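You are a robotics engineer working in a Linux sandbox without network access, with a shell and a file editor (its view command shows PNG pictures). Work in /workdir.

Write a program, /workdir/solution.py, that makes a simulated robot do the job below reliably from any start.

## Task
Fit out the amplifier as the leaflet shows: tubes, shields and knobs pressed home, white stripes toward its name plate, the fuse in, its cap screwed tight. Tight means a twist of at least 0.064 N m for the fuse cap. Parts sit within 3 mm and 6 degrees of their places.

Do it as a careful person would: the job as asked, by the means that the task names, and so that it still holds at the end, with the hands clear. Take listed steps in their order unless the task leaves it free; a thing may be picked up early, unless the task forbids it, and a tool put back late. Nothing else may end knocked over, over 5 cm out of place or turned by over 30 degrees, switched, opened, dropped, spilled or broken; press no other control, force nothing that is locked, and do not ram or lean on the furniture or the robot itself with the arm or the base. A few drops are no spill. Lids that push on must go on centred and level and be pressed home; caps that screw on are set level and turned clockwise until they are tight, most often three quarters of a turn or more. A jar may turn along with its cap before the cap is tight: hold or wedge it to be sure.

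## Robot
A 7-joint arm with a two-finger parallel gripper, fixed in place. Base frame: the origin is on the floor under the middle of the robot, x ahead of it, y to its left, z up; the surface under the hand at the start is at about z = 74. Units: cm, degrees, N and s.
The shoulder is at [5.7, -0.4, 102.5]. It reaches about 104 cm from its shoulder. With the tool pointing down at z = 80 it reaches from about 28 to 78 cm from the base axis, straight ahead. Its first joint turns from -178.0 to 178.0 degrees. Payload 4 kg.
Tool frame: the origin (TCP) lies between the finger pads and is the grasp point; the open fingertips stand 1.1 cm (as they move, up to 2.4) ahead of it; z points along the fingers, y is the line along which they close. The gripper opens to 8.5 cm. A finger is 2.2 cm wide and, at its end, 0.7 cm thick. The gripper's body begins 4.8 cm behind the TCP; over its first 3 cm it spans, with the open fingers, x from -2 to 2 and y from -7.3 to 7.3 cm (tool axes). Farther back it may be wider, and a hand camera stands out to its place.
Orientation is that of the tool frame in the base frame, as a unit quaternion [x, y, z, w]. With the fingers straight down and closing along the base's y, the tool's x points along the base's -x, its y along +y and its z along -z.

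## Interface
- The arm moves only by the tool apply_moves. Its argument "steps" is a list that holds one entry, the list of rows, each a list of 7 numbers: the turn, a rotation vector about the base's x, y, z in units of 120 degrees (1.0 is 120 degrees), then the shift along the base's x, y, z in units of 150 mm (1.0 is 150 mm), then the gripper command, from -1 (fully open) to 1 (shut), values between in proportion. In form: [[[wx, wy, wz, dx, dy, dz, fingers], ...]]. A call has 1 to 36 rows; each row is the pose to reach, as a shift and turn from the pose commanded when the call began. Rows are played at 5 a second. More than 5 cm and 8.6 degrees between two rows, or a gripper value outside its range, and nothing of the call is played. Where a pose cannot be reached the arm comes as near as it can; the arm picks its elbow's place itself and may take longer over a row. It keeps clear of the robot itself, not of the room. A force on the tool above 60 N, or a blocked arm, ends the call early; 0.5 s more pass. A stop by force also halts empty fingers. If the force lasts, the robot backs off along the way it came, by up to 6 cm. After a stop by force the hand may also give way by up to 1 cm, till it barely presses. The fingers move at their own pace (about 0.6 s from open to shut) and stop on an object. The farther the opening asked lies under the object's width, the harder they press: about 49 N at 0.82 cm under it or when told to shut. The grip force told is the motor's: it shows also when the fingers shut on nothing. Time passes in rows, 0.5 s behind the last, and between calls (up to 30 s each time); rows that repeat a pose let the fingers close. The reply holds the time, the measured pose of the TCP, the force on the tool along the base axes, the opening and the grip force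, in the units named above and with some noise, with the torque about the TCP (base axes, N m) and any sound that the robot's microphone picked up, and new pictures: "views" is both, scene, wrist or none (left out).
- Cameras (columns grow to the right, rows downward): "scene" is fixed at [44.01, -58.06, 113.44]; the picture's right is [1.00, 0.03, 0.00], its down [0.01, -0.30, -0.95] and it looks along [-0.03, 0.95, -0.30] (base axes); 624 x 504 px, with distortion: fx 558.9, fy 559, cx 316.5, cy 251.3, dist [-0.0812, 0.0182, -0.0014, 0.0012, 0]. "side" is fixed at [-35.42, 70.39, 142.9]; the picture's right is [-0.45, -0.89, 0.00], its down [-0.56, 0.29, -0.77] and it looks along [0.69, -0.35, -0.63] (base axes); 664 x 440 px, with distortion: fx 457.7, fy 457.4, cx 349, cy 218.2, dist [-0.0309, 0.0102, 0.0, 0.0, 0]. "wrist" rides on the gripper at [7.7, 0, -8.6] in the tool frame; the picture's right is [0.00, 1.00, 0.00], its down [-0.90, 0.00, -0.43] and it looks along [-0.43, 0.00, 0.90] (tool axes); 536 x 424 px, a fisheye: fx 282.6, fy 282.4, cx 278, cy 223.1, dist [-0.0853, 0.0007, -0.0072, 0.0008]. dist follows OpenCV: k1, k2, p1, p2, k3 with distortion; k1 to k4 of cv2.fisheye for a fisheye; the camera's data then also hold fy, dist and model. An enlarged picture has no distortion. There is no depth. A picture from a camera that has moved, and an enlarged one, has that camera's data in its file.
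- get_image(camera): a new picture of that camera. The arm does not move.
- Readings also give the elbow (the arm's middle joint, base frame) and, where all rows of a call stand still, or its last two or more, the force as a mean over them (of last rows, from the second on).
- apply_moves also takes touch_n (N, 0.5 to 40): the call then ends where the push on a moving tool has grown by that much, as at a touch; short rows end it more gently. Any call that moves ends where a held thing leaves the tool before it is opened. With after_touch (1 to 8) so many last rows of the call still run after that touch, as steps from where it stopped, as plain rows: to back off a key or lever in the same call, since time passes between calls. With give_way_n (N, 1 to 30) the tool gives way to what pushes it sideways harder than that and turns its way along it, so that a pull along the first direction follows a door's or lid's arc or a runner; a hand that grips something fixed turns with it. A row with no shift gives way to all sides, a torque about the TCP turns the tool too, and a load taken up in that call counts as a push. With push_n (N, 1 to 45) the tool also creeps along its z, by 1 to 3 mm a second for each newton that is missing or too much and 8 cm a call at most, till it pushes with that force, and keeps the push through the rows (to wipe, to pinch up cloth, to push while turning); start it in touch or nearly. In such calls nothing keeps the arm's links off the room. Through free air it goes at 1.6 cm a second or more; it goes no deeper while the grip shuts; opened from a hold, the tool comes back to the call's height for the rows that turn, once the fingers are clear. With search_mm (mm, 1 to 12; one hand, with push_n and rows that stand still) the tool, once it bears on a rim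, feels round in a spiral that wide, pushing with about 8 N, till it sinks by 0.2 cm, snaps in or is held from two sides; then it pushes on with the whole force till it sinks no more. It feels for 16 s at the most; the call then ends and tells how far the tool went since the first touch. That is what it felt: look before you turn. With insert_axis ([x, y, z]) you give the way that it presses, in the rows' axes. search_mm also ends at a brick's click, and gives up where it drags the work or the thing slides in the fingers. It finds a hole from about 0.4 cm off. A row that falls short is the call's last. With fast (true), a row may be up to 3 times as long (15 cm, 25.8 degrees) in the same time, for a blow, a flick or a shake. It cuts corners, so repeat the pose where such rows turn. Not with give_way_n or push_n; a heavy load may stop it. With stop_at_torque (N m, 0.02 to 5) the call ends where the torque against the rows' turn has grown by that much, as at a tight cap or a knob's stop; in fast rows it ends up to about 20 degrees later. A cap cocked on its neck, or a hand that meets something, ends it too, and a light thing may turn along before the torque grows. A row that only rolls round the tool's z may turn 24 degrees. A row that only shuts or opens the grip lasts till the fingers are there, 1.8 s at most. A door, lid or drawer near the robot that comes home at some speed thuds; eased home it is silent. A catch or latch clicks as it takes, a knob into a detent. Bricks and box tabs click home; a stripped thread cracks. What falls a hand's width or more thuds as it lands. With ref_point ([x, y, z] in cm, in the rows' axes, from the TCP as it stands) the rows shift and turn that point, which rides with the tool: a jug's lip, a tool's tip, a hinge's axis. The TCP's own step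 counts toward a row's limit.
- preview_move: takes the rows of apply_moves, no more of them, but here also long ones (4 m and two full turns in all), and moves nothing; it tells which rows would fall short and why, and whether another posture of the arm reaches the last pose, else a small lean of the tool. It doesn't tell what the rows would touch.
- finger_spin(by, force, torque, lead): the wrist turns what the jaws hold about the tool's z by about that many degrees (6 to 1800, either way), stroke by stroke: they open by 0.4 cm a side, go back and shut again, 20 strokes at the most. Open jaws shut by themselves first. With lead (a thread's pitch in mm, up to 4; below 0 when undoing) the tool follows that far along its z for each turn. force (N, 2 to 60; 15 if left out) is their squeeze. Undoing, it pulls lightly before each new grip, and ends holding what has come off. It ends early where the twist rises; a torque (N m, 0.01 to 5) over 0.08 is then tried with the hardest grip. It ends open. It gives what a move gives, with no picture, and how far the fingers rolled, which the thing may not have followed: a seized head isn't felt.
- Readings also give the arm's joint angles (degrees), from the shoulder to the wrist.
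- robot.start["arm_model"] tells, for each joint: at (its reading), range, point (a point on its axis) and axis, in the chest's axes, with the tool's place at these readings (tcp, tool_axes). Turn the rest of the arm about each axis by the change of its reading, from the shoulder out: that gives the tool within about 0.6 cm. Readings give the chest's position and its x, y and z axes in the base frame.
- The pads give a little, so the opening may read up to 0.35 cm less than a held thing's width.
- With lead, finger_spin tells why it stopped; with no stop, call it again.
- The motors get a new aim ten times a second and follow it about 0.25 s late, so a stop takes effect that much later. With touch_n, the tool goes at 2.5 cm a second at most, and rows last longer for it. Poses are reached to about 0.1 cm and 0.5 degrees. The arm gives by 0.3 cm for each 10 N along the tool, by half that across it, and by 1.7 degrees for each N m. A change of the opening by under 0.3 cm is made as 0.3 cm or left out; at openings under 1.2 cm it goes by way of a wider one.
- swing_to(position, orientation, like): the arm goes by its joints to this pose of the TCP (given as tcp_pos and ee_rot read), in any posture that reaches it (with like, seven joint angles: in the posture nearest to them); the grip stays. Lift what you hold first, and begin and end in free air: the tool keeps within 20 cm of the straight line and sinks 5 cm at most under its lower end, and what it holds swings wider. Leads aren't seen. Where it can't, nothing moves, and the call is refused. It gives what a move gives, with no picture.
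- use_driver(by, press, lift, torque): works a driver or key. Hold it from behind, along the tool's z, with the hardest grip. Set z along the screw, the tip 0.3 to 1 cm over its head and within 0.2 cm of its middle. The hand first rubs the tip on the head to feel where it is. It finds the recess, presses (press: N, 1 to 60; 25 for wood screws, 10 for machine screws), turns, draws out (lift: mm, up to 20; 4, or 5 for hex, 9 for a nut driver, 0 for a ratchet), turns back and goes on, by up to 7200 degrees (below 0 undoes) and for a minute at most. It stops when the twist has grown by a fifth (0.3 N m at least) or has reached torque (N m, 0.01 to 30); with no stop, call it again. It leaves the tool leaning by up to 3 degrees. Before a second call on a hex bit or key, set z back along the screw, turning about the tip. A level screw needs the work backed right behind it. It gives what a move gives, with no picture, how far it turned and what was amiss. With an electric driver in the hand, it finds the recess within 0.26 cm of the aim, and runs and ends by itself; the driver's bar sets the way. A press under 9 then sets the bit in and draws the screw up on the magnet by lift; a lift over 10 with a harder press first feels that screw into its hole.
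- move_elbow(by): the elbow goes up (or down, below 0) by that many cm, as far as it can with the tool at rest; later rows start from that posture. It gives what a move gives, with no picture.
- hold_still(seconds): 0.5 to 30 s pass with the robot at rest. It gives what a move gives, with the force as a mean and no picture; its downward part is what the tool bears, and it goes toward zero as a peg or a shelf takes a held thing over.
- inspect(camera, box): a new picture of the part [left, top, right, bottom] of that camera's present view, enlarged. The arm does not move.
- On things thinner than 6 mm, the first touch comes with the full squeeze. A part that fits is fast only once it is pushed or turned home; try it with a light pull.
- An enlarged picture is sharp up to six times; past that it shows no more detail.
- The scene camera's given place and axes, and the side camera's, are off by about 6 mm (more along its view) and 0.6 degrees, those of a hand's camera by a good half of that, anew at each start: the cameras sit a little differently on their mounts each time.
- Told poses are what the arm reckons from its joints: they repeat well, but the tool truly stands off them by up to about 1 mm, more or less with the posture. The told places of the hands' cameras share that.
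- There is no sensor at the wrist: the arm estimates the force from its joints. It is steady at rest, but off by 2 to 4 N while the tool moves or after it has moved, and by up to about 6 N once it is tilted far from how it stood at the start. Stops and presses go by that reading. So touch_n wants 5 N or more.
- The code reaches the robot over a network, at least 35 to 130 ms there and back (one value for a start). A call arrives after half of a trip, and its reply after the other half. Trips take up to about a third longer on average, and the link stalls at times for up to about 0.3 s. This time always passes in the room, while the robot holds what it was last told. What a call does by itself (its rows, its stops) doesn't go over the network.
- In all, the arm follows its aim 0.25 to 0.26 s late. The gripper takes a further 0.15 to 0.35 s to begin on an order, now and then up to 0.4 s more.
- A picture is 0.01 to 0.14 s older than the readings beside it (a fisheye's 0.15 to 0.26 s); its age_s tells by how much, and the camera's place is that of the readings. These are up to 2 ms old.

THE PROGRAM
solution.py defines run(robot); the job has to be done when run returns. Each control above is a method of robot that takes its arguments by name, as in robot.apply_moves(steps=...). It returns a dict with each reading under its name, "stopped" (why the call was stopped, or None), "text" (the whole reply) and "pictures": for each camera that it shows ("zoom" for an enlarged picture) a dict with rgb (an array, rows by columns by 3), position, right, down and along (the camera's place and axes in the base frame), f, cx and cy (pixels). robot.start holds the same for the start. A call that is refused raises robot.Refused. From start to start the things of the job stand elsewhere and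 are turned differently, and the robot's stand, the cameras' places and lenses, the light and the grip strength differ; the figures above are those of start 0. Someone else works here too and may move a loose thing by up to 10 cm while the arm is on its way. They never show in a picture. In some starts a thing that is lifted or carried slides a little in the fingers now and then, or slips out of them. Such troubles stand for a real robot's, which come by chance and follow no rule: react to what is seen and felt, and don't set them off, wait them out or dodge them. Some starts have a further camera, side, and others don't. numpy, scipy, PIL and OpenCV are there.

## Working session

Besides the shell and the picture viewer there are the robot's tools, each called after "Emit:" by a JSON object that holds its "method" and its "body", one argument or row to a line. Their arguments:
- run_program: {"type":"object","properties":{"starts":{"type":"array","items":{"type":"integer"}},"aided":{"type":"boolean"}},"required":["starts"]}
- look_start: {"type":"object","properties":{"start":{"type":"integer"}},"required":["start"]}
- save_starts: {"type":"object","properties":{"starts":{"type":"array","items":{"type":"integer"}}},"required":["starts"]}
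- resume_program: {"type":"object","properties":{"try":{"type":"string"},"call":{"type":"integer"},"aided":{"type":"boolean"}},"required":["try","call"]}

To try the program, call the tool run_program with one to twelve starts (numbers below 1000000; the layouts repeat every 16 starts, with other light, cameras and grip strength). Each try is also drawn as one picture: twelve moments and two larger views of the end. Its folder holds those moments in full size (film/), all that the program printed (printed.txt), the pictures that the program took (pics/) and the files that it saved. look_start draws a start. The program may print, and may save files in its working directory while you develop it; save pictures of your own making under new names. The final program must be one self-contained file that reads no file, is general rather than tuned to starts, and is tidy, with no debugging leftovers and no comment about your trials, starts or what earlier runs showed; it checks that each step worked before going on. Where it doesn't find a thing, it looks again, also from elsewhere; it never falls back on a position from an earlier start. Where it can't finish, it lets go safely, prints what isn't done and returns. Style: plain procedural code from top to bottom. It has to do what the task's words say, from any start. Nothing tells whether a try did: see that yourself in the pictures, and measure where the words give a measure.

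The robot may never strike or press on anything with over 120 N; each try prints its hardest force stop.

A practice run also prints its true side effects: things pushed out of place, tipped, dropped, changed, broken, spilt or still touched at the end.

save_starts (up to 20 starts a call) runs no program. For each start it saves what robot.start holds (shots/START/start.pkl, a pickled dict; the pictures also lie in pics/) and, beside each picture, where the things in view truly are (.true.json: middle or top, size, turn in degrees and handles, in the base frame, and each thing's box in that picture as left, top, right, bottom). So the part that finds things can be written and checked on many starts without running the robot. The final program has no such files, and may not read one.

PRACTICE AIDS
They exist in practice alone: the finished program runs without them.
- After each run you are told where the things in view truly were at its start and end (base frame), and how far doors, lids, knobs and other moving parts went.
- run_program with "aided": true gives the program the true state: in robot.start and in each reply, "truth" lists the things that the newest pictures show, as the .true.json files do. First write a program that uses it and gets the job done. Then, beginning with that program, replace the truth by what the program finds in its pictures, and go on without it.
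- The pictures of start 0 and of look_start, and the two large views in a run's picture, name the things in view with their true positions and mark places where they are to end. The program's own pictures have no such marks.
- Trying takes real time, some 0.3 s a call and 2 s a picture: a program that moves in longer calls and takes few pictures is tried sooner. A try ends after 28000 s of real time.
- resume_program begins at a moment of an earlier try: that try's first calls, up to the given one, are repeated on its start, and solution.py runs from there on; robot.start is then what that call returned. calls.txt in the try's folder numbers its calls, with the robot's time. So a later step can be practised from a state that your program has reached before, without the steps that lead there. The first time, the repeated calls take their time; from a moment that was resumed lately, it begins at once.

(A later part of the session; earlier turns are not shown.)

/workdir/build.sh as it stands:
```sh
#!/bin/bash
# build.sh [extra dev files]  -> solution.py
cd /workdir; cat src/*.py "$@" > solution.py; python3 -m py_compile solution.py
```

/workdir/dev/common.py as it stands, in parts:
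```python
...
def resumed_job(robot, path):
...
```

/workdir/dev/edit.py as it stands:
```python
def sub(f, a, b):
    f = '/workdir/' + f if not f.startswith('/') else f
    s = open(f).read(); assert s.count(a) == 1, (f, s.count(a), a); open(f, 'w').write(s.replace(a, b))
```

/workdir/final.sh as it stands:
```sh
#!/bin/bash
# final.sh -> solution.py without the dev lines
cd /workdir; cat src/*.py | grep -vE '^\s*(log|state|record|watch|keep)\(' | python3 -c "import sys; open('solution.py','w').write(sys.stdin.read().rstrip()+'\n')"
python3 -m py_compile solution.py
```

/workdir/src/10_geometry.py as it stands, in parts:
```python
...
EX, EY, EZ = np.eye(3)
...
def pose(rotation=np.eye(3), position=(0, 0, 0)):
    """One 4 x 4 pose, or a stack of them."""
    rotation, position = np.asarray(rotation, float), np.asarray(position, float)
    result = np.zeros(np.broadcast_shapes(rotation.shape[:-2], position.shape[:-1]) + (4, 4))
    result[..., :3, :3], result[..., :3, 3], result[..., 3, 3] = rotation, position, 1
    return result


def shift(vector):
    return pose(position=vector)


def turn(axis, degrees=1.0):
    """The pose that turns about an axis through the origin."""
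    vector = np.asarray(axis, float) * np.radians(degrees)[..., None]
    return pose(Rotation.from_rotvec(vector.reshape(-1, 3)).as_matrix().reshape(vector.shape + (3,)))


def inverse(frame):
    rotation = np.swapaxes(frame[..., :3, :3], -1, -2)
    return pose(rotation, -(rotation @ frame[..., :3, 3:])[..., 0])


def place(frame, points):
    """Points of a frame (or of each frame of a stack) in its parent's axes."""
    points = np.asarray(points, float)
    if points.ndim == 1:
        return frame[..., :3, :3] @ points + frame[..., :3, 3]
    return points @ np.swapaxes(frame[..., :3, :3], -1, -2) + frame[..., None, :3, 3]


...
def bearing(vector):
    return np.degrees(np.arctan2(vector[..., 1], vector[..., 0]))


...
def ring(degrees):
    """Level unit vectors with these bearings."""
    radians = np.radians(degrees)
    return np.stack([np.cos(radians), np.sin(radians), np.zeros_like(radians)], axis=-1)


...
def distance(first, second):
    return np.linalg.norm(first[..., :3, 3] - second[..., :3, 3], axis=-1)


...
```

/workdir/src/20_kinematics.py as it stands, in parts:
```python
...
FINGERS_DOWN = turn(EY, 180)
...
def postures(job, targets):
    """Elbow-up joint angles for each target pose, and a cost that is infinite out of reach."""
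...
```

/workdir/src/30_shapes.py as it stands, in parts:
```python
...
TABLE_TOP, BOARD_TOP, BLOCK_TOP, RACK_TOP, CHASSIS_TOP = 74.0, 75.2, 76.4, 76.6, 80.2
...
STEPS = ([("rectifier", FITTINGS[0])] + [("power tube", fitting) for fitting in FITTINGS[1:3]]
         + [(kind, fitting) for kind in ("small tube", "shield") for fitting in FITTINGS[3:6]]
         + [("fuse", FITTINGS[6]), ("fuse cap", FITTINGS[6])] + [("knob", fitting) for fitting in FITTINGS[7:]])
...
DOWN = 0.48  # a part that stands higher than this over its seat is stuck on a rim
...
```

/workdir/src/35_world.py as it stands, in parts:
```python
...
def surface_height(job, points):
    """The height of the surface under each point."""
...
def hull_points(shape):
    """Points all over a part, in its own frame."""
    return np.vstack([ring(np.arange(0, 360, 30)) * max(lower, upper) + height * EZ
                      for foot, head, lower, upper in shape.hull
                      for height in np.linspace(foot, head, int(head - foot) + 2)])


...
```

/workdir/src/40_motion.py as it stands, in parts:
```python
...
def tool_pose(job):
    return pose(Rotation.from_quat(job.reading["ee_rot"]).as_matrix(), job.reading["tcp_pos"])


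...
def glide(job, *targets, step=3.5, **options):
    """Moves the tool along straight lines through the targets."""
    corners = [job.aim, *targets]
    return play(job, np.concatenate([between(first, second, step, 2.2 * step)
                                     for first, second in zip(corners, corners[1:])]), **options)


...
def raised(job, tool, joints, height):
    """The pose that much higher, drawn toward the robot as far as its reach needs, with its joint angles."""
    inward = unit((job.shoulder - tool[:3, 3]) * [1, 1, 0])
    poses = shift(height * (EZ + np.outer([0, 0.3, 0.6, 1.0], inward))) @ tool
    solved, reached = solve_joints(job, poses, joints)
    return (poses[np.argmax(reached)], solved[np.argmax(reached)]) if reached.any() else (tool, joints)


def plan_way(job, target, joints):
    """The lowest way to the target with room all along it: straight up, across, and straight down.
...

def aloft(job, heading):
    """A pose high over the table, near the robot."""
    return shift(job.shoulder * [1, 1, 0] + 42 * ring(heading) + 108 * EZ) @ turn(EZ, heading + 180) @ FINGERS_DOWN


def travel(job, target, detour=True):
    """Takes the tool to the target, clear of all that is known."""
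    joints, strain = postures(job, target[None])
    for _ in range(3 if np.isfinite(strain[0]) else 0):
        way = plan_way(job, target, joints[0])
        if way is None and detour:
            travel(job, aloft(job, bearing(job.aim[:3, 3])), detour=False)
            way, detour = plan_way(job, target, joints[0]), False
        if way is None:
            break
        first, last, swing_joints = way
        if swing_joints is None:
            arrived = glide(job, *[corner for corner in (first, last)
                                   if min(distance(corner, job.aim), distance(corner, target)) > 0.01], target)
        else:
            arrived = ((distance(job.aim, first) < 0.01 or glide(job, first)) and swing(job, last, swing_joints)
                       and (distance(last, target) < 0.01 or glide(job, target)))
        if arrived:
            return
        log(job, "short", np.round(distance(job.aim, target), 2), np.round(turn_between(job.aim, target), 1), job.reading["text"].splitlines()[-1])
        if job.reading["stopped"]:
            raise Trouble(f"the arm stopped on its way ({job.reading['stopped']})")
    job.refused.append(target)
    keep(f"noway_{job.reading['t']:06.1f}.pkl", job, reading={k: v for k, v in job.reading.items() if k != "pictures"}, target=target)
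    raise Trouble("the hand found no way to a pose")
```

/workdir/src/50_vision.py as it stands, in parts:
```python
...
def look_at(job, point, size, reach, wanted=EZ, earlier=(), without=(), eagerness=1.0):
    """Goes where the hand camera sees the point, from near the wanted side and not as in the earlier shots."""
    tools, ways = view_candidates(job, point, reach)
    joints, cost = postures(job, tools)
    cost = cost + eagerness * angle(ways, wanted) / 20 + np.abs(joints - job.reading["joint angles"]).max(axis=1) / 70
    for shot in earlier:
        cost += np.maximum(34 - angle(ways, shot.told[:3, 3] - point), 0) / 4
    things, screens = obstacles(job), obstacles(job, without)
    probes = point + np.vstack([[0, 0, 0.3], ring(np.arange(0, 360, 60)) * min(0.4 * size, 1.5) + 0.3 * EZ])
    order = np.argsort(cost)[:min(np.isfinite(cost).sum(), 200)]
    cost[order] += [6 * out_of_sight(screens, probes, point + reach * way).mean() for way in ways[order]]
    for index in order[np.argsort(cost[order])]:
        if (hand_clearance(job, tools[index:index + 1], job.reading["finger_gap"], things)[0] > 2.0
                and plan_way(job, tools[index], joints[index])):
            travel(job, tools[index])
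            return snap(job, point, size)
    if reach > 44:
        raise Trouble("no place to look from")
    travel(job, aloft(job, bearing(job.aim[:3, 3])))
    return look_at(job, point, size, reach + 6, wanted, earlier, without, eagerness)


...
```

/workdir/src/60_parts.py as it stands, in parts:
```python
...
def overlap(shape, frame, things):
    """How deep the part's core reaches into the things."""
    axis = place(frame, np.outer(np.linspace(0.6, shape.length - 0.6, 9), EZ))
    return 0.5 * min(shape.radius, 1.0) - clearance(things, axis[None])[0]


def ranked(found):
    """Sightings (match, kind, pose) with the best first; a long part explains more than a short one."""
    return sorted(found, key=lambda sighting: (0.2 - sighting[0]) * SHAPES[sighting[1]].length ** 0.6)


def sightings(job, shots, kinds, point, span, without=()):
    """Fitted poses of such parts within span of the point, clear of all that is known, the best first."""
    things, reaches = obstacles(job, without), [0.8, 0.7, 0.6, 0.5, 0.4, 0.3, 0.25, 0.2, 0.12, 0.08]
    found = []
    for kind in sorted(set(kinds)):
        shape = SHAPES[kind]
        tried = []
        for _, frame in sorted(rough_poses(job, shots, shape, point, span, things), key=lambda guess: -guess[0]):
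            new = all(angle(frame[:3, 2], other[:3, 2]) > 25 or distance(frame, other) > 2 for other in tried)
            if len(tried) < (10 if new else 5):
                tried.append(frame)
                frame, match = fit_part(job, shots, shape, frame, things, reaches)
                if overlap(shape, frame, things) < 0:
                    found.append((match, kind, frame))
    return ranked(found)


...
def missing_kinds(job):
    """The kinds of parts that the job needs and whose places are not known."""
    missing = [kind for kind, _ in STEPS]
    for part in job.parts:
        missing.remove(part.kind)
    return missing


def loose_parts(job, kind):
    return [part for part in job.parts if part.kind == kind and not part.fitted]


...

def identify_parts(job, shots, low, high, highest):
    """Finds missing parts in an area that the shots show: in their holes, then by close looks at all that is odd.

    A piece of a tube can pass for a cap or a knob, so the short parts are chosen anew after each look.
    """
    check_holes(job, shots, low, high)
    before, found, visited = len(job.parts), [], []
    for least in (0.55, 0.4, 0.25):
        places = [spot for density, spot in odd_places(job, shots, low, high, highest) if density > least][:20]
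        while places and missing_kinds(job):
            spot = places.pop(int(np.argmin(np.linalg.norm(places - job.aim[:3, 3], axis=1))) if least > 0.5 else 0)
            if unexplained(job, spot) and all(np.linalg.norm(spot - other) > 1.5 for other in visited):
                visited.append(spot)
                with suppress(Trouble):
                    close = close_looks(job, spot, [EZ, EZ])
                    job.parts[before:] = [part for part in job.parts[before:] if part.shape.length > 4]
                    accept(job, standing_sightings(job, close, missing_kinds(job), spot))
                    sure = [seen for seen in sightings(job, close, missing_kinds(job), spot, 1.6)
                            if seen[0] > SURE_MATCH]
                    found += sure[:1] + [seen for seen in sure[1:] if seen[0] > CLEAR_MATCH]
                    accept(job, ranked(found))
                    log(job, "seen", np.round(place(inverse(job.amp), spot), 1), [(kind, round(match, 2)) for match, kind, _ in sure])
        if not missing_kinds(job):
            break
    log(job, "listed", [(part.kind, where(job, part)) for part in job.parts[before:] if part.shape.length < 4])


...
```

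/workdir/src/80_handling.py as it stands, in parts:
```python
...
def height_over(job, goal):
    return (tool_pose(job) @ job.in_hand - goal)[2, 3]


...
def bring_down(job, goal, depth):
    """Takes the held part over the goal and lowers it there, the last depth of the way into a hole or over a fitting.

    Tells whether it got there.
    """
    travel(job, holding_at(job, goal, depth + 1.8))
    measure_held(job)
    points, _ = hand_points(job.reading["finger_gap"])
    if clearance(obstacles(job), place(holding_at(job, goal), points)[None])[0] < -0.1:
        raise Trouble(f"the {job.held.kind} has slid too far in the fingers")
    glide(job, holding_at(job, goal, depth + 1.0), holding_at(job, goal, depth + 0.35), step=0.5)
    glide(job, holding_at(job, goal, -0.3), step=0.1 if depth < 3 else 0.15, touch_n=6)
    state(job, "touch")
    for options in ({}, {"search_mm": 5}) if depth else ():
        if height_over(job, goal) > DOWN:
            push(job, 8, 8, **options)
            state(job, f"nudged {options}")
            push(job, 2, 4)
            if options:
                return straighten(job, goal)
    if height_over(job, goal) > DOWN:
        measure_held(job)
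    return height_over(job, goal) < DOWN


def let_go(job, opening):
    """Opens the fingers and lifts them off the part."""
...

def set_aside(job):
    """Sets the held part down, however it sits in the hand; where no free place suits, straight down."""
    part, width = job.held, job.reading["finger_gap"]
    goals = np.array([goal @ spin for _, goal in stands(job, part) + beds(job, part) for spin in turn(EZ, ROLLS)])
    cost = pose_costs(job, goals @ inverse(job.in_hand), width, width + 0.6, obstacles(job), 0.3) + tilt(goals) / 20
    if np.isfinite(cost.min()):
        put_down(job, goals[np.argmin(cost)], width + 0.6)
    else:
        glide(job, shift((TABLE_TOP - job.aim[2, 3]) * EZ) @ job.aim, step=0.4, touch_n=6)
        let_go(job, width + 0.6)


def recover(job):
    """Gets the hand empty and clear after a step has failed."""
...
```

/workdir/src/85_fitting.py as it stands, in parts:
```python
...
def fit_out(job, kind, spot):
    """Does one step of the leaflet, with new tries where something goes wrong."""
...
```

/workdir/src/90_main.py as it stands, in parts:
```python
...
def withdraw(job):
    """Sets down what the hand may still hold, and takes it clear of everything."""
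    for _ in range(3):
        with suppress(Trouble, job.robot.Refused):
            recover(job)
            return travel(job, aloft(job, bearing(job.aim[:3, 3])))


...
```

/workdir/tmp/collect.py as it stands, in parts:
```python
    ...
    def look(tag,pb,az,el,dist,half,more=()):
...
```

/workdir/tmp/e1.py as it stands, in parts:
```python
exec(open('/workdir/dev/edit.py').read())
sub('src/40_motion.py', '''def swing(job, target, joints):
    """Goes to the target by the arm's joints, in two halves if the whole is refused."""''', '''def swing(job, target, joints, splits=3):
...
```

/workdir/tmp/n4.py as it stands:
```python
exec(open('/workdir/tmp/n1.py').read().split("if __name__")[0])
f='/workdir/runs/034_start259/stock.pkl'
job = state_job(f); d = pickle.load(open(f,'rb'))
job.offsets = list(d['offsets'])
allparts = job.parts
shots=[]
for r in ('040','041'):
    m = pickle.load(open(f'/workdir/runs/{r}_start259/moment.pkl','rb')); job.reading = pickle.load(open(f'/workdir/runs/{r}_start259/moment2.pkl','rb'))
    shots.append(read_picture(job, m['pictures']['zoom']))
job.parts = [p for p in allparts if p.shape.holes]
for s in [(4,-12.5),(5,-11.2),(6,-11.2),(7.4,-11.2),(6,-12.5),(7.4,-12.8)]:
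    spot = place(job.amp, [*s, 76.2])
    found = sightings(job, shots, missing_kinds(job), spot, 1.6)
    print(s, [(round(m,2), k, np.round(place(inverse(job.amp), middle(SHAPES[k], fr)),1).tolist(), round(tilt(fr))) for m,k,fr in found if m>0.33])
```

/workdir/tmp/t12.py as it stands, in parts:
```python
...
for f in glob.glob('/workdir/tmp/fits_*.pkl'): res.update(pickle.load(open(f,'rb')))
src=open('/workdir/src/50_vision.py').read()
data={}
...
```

View /workdir/tmp/a.png

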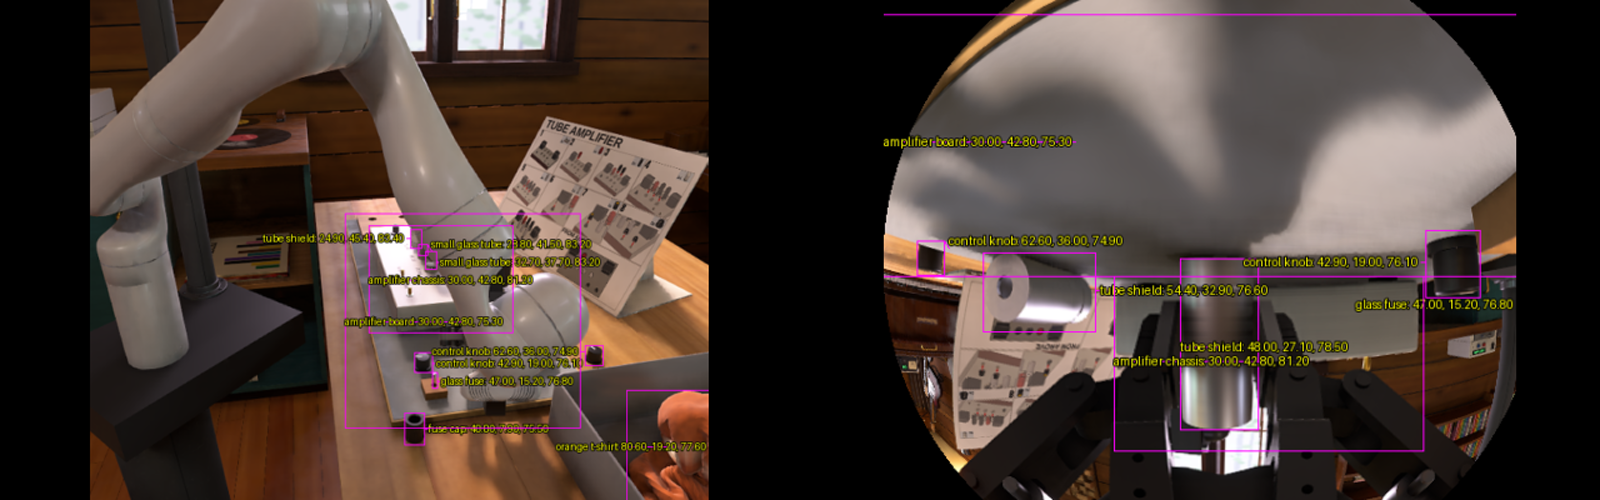

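```bash
cd /workdir && python3 - <<'E'
import sys; sys.path.insert(0,'dev')
from edit import sub
# 1. parts can't hang in the air
sub('src/60_parts.py', '''def ranked(found):''', '''def borne_up(job, shape, frame):
    """Whether both halves of the part have a surface under them, so that it does not hang in the air."""
    halves = place(frame, np.outer(np.linspace(0, shape.length, 8), EZ))[:, None] + 0.4 * ring(np.arange(0, 360, 45))
    support = surface_height(job, halves).reshape(2, -1).max(axis=1).min()
    return place(frame, hull_points(shape))[:, 2].min() < support + 1.3


def ranked(found):''')
sub('src/60_parts.py', '''                if overlap(shape, frame, things) < 0:
                    found.append((match, kind, frame))''', '''                if overlap(shape, frame, things) < 0 and borne_up(job, shape, frame):
                    found.append((match, kind, frame))''')
sub('src/60_parts.py', '''"""Fitted poses of such parts within span of the point, clear of all that is known, the best first."""''',
    '''"""Fitted poses of such parts at rest within span of the point, clear of all that is known, the best first."""''')
# 2. all very odd places are looked at before a short part is believed
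sub('src/60_parts.py', '''    A piece of a tube can pass for a cap or a knob, so the short parts are chosen anew after each look.
''', '''    Any dark patch can pass for a cap or a knob, so the short parts are chosen anew after each look,
    and the oddest places are all looked at before they count as found.
''')
sub('src/60_parts.py', '''        while places and missing_kinds(job):
''', '''        while places and (missing_kinds(job) or least > 0.5 and any(map(is_short, job.parts[before:]))):
''')
sub('src/60_parts.py', '''[part for part in job.parts[before:] if part.shape.length > 4]
''', '''[part for part in job.parts[before:] if not is_short(part)]
''')
sub('src/60_parts.py', '''def identify_parts(job''', '''def is_short(part):
    return part.shape.length < 4


def identify_parts(job''')
# 3. a way up
sub('src/40_motion.py', '''def aloft(job, heading):
    """A pose high over the table, near the robot."""
    return shift(job.shoulder * [1, 1, 0] + 42 * ring(heading) + 108 * EZ) @ turn(EZ, heading + 180) @ FINGERS_DOWN

''', '''def aloft(job, heading):
    """A pose high over the table, near the robot."""
    return shift(job.shoulder * [1, 1, 0] + 42 * ring(heading) + 108 * EZ) @ turn(EZ, heading + 180) @ FINGERS_DOWN


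def climb(job):
    """Takes the hand aloft; if that way seems to have no room, it feels its way up first."""
    target = aloft(job, bearing(job.aim[:3, 3]))
    if plan_way(job, target, postures(job, target[None])[0][0]) is None:
        glide(job, raised(job, job.aim, np.array(job.reading["joint angles"]), 8)[0], step=0.4, touch_n=8)
    travel(job, target, detour=False)

''')
sub('src/40_motion.py', '''            travel(job, aloft(job, bearing(job.aim[:3, 3])), detour=False)
''', '''            climb(job)
''')
sub('src/50_vision.py', '''    travel(job, aloft(job, bearing(job.aim[:3, 3])))
''', '''    climb(job)
''')
sub('src/80_handling.py', '''def set_aside(job):''', '''def set_straight_down(job):
    """Lowers the held part till it touches what is under it, and lets go."""
    glide(job, shift((TABLE_TOP - job.aim[2, 3]) * EZ) @ job.aim, step=0.4, touch_n=6)
    let_go(job, job.reading["finger_gap"] + 0.6)


def set_aside(job):''')
sub('src/80_handling.py', '''        glide(job, shift((TABLE_TOP - job.aim[2, 3]) * EZ) @ job.aim, step=0.4, touch_n=6)
        let_go(job, width + 0.6)
''', '''        set_straight_down(job)
''')
sub('src/90_main.py', '''    for _ in range(3):
        with suppress(Trouble, job.robot.Refused):
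            recover(job)
            return travel(job, aloft(job, bearing(job.aim[:3, 3])))
''', '''    for tries in range(5):
        with suppress(Trouble, job.robot.Refused):
            if job.held and tries > 2:
                set_straight_down(job)
            recover(job)
            return climb(job)
''')
# 4. on a flat place the touch counts for more
sub('src/80_handling.py', '''    return height_over(job, goal) < DOWN


def let_go''', '''    return height_over(job, goal) < (DOWN if depth else 2 * DOWN)


def let_go''')
E
grep -n "aloft" src/*.py; cat tmp/t13.py | head -40; ls runs/010_*/survey.pkl | wc -l; python3 tmp/n4.py | cut -c1-900 | sed 's/np.float64//g'
```

```text
src/40_motion.py:136:def aloft(job, heading):
src/40_motion.py:142:    """Takes the hand aloft; if that way seems to have no room, it feels its way up first."""
src/40_motion.py:143:    target = aloft(job, bearing(job.aim[:3, 3]))
src/55_amplifier.py:80:        travel(job, aloft(job, heading) @ turn(EY, 20))
__name__='x'; exec(open('/workdir/tmp/t8.py').read())
ims=[]
for i in range(4,16):
    job,shots,d=load_pkl(f'/workdir/runs/010_start{i}/survey.pkl')
    bystanders(job,shots); d['truth']={k:t for k,t in d['truth'].items() if t['name'] in NAMES.values()}
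    S=standing_sightings(job,shots[:10],['rectifier','power tube','small tube','fuse'])
    for m,k,f in S:
        if m>0.35: job.parts.append(SimpleNamespace(kind=k,shape=SHAPES[k],pose=f))
    t0=time.time(); P=odd_places(job,shots[:10],(-53.5,-20.5),(54,25),78)
    o,w,den=job.last
    im=np.dstack([np.where(w>1e-6,0,90),o*255,o*255]).astype(np.uint8); im=np.ascontiguousarray(cv2.resize(im.transpose(1,0,2)[::-1],None,fx=1.7,fy=1.7))
    txt=[]; seen=set()
    for v,p in P:
        q=place(inverse(job.amp),p)
        t=min(d['truth'].items(),key=lambda t:np.linalg.norm((p-t[1]['centre'])[:2])-(t[1]['size'][2]/2 if t[1].get('tilt',0)>40 else 0)); e=np.linalg.norm((p-t[1]['centre'])[:2]); ok=e<t[1]['size'][2]/2+1.2 and t[1]['size'][0]<5
        if not ok or t[0] not in seen: txt.append(f"{v:.2f}"+(t[1]['name'].split()[-1][:3] if ok else '-'))
        if ok: seen.add(t[0])
        cv2.circle(im,(int((q[0]+53.5)/.3*1.7),int((25-q[1])/.3*1.7)),5,(0,255,0) if ok else (0,0,255))
    print(i,round(time.time()-t0,1),' '.join(txt[:20]),'| hole',[round(float(m),2) for m,_,_ in S[4:6]])
    ims.append(im)
cv2.imwrite('/workdir/tmp/a.png',np.vstack([np.hstack(ims[i:i+3]) for i in range(0,12,3)]))
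0
(4, -12.5) [((0.65), 'shield', [7.0, -12.9, 76.7], 90), ((0.65), 'shield', [7.0, -12.9, 76.7], 90), ((0.65), 'shield', [7.0, -12.9, 76.7], 90), ((0.51), 'shield', [7.0, -12.9, 76.6], 90), ((0.41), 'shield', [7.0, -13.2, 76.7], 90), ((0.4), 'fuse cap', [5.4, -12.2, 76.8], 91)]
(5, -11.2) [((0.65), 'shield', [7.0, -12.9, 76.7], 90), ((0.65), 'shield', [7.0, -12.9, 76.7], 90), ((0.65), 'shield', [7.0, -12.9, 76.7], 90), ((0.51), 'shield', [7.0, -12.9, 76.6], 90), ((0.48), 'shield', [7.1, -12.9, 77.1], 84), ((0.35), 'shield', [4.8, -6.9, 81.4], 83), ((0.38), 'fuse cap', [5.4, -12.2, 76.9], 91), ((0.36), 'fuse cap', [3.2, -11.5, 76.3], 85), ((0.34), 'knob', [7.3, -11.2, 76.3], 89)]
(6, -11.2) [((0.65), 'shield', [7.0, -12.9, 76.7], 90), ((0.65), 'shield', [7.0, -12.9, 76.7], 90), ((0.65), 'shield', [7.0, -12.9, 76.7], 90), ((0.65), 'shield', [7.0, -12.9, 76.7], 90), ((0.65), 'shield', [7.0, -12.9, 76.7], 90), ((0.51), 'shield', [7.0, -12.9, 76.6], 90), ((0.39), 'fuse cap', [3.7, -11.5, 76.4], 85), ((0.39), 'fuse cap', [3.7, -12.4, 76.5], 95), ((0.35), 'knob', [8.7, -10.9, 76.6], 93), ((0.34), 'knob', [8.3, -11.0, 76.7], 85)]
(7.4, -11.2) [((0.65), 'shield', [7.0, -12.9, 76.7], 90), ((0.65), 'shield', [7.0, -12.9, 76.7], 90), ((0.65), 'shield', [7.0, -12.9, 76.7], 90), ((0.65), 'shield', [7.0, -12.9, 76.7], 90), ((0.65), 'shield', [7.0, -12.9, 76.7], 90), ((0.51), 'shield', [7.0, -12.9, 76.6], 90), ((0.36), 'fuse cap', [4.9, -11.5, 76.3], 85), ((0.34), 'fuse cap', [5.1, -12.4, 76.0], 93), ((0.37), 'knob', [8.6, -11.5, 76.3], 89), ((0.34), 'knob', [8.7, -10.9, 76.5], 93)]
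(6, -12.5) [((0.65), 'shield', [7.0, -12.9, 76.7], 90), ((0.65), 'shield', [7.0, -12.9, 76.7], 90), ((0.65), 'shield', [7.0, -12.9, 76.7], 90), ((0.65), 'shield', [7.0, -12.9, 76.7], 90), ((0.51), 'shield', [7.0, -12.9, 76.6], 90), ((0.37), 'fuse cap', [3.7, -12.3, 76.5], 95), ((0.38), 'knob', [7.6, -11.0, 76.5], 77), ((0.37), 'knob', [7.7, -11.0, 76.4], 85)]
(7.4, -12.8) [((0.65), 'shield', [7.0, -12.9, 76.7], 90), ((0.65), 'shield', [7.0, -12.9, 76.7], 90), ((0.65), 'shield', [7.0, -12.9, 76.7], 90), ((0.65), 'shield', [7.0, -12.9, 76.7], 90), ((0.65), 'shield', [7.0, -12.9, 76.7], 90), ((0.51), 'shield', [7.0, -12.9, 76.6], 90), ((0.34), 'knob', [8.7, -10.9, 76.5], 93), ((0.33), 'knob', [8.4, -11.2, 76.4], 76)]ls: cannot access 'runs/010_*/survey.pkl': No such file or directory
```

```bash
cd /workdir && cat > tmp/stuck_run.py <<'E'

def run(robot):
    job = resumed_job(robot, "/workdir/runs/034_start259/state_0740.9.pkl")
    job.aim, job.opening = tool_pose(job), 0
    part = min(loose_parts(job, "shield"), key=lambda p: distance(p.pose, job.aim))
    job.held, job.in_hand = part, inverse(job.aim) @ shift(1.5 * EZ) @ part.pose
    knob = max(loose_parts(job, "knob"), key=lambda p: p.pose[1, 3])
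    knob.pose = job.amp @ shift([3.5, -11.0, 81.3]) @ turn(EZ, 90) @ turn(EY, 96) @ shift(-0.9 * EZ)
    target = aloft(job, bearing(job.aim[:3, 3]))
    print("way before:", plan_way(job, target, postures(job, target[None])[0][0]) is not None)
    job.troubled = True
    try:
        for kind, (_, spot) in STEPS[6:7] + STEPS[-2:]:
            fit_out(job, kind, spot)
            print("fitted", kind)
    except Trouble as trouble:
        print("stopped", trouble)
    withdraw(job)
E
./build.sh dev/common.py tmp/stuck_run.py
```

```text
(no output)
```

Emit:
{"method": "resume_program", "body": {
  "try": "033_start259",
  "call": 442,
  "aided": true
}}

```text
start 259: the program ran to its end; ended at 1202 s after 223 calls; force stops 0; side effects: none; picture: runs/045_start259/film.png
truly, at the start (base frame, cm): glass fuse middle [47.0, 15.2, 76.8], turned -45.0 degrees; rectifier tube middle [4.5, 75.1, 75.6], turned -114.0 degrees; black power tube middle [6.5, 48.5, 76.8], turned -120.0 degrees; black power tube middle [13.1, 70.4, 80.6], turned -45.0 degrees; small glass tube middle [7.4, 54.8, 78.7], turned -45.0 degrees; tube shield middle [26.0, 28.6, 76.6], turned 29.0 degrees; small glass tube middle [12.7, 60.1, 78.7], turned -45.0 degrees; tube shield middle [44.4, 10.4, 76.6], turned 136.0 degrees; small glass tube middle [18.0, 65.4, 78.7], turned -45.0 degrees; tube shield middle [54.5, 34.7, 76.6], turned 40.0 degrees; control knob middle [37.5, 15.6, 76.1], turned -65.0 degrees; control knob middle [60.0, 37.6, 74.9], turned -120.0 degrees; fuse cap middle [30.5, 23.2, 76.3], turned -37.0 degrees; amplifier chassis middle [30.1, 42.8, 81.2], turned -45.0 degrees; amplifier board middle [30.1, 42.8, 75.3], turned -45.0 degrees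; amplifier leaflet middle [46.4, 66.6, 87.3], turned -52.0 degrees
truly, at the end (base frame, cm): glass fuse middle [47.0, 15.2, 76.8], turned -45.0 degrees; rectifier tube middle [30.3, 50.4, 84.5], turned -45.0 degrees; black power tube middle [37.6, 43.0, 85.4], turned -47.0 degrees; black power tube middle [34.0, 46.7, 85.4], turned -46.0 degrees; small glass tube middle [28.8, 41.5, 83.2], turned 0.0 degrees; tube shield middle [24.9, 45.4, 83.4], turned 162.0 degrees; small glass tube middle [24.9, 45.4, 83.2], turned -135.0 degrees; tube shield middle [44.4, 10.4, 76.6], turned 136.0 degrees; small glass tube middle [32.7, 37.7, 83.2], turned 0.0 degrees; tube shield middle [54.5, 34.7, 76.6], turned 40.0 degrees; control knob middle [29.9, 32.8, 81.4], turned -45.0 degrees; control knob middle [34.5, 28.2, 81.4], turned -44.0 degrees; fuse cap middle [30.5, 23.2, 76.3], turned -37.0 degrees; amplifier chassis middle [30.1, 42.8, 81.2], turned -45.0 degrees; amplifier board middle [30.1, 42.8, 75.3], turned -45.0 degrees
way before: False
fitted shield
fitted knob
Setback: the knob is not where it was.
fitted knob
```

```bash
cd /workdir && ./final.sh && awk 'length>120' solution.py; python3 tmp/unused.py | head -3; diff tmp/final_033.py solution.py; cp solution.py tmp/final_046.py; rm -rf tmp/src_046; cp -r src tmp/src_046; grep -nE "pickle|open\(|truth|log\(|keep\(|record\(|watch\(" solution.py
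```

```text
unused top-level run
swing unused {None}
socket_edges unused {'eye'}
545a546,553
> def climb(job):
>     """Takes the hand aloft; if that way seems to have no room, it feels its way up first."""
>     target = aloft(job, bearing(job.aim[:3, 3]))
>     if plan_way(job, target, postures(job, target[None])[0][0]) is None:
>         glide(job, raised(job, job.aim, np.array(job.reading["joint angles"]), 8)[0], step=0.4, touch_n=8)
>     travel(job, target, detour=False)
> 
> 
552c560
<             travel(job, aloft(job, bearing(job.aim[:3, 3])), detour=False)
---
>             climb(job)
673c681
<     travel(job, aloft(job, bearing(job.aim[:3, 3])))
---
>     climb(job)
1135a1144,1150
> def borne_up(job, shape, frame):
>     """Whether both halves of the part have a surface under them, so that it does not hang in the air."""
>     halves = place(frame, np.outer(np.linspace(0, shape.length, 8), EZ))[:, None] + 0.4 * ring(np.arange(0, 360, 45))
>     support = surface_height(job, halves).reshape(2, -1).max(axis=1).min()
>     return place(frame, hull_points(shape))[:, 2].min() < support + 1.3
> 
> 
1142c1157
<     """Fitted poses of such parts within span of the point, clear of all that is known, the best first."""
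---
>     """Fitted poses of such parts at rest within span of the point, clear of all that is known, the best first."""
1153c1168
<                 if overlap(shape, frame, things) < 0:
---
>                 if overlap(shape, frame, things) < 0 and borne_up(job, shape, frame):
1274a1290,1293
> def is_short(part):
>     return part.shape.length < 4
> 
> 
1278c1297,1298
<     A piece of a tube can pass for a cap or a knob, so the short parts are chosen anew after each look.
---
>     Any dark patch can pass for a cap or a knob, so the short parts are chosen anew after each look,
>     and the oddest places are all looked at before they count as found.
1284c1304
<         while places and missing_kinds(job):
---
>         while places and (missing_kinds(job) or least > 0.5 and any(map(is_short, job.parts[before:]))):
1290c1310
<                     job.parts[before:] = [part for part in job.parts[before:] if part.shape.length > 4]
---
>                     job.parts[before:] = [part for part in job.parts[before:] if not is_short(part)]
1758c1778
<     return height_over(job, goal) < DOWN
---
>     return height_over(job, goal) < (DOWN if depth else 2 * DOWN)
1791a1812,1817
> def set_straight_down(job):
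>     """Lowers the held part till it touches what is under it, and lets go."""
>     glide(job, shift((TABLE_TOP - job.aim[2, 3]) * EZ) @ job.aim, step=0.4, touch_n=6)
>     let_go(job, job.reading["finger_gap"] + 0.6)
> 
> 
1800,1801c1826
<         glide(job, shift((TABLE_TOP - job.aim[2, 3]) * EZ) @ job.aim, step=0.4, touch_n=6)
<         let_go(job, width + 0.6)
---
>         set_straight_down(job)
1976c2001
<     for _ in range(3):
---
>     for tries in range(5):
1977a2003,2004
>             if job.held and tries > 2:
>                 set_straight_down(job)
1979c2006
<             return travel(job, aloft(job, bearing(job.aim[:3, 3])))
---
>             return climb(job)
1176:    brightness = np.log(cv2.GaussianBlur(shot.rgb, (0, 0), 1.2).sum(axis=2) + 30)
1392:    white = np.log(sample(shot.rgb.min(axis=2), project(shot, place(seen, points))) + 15)
```

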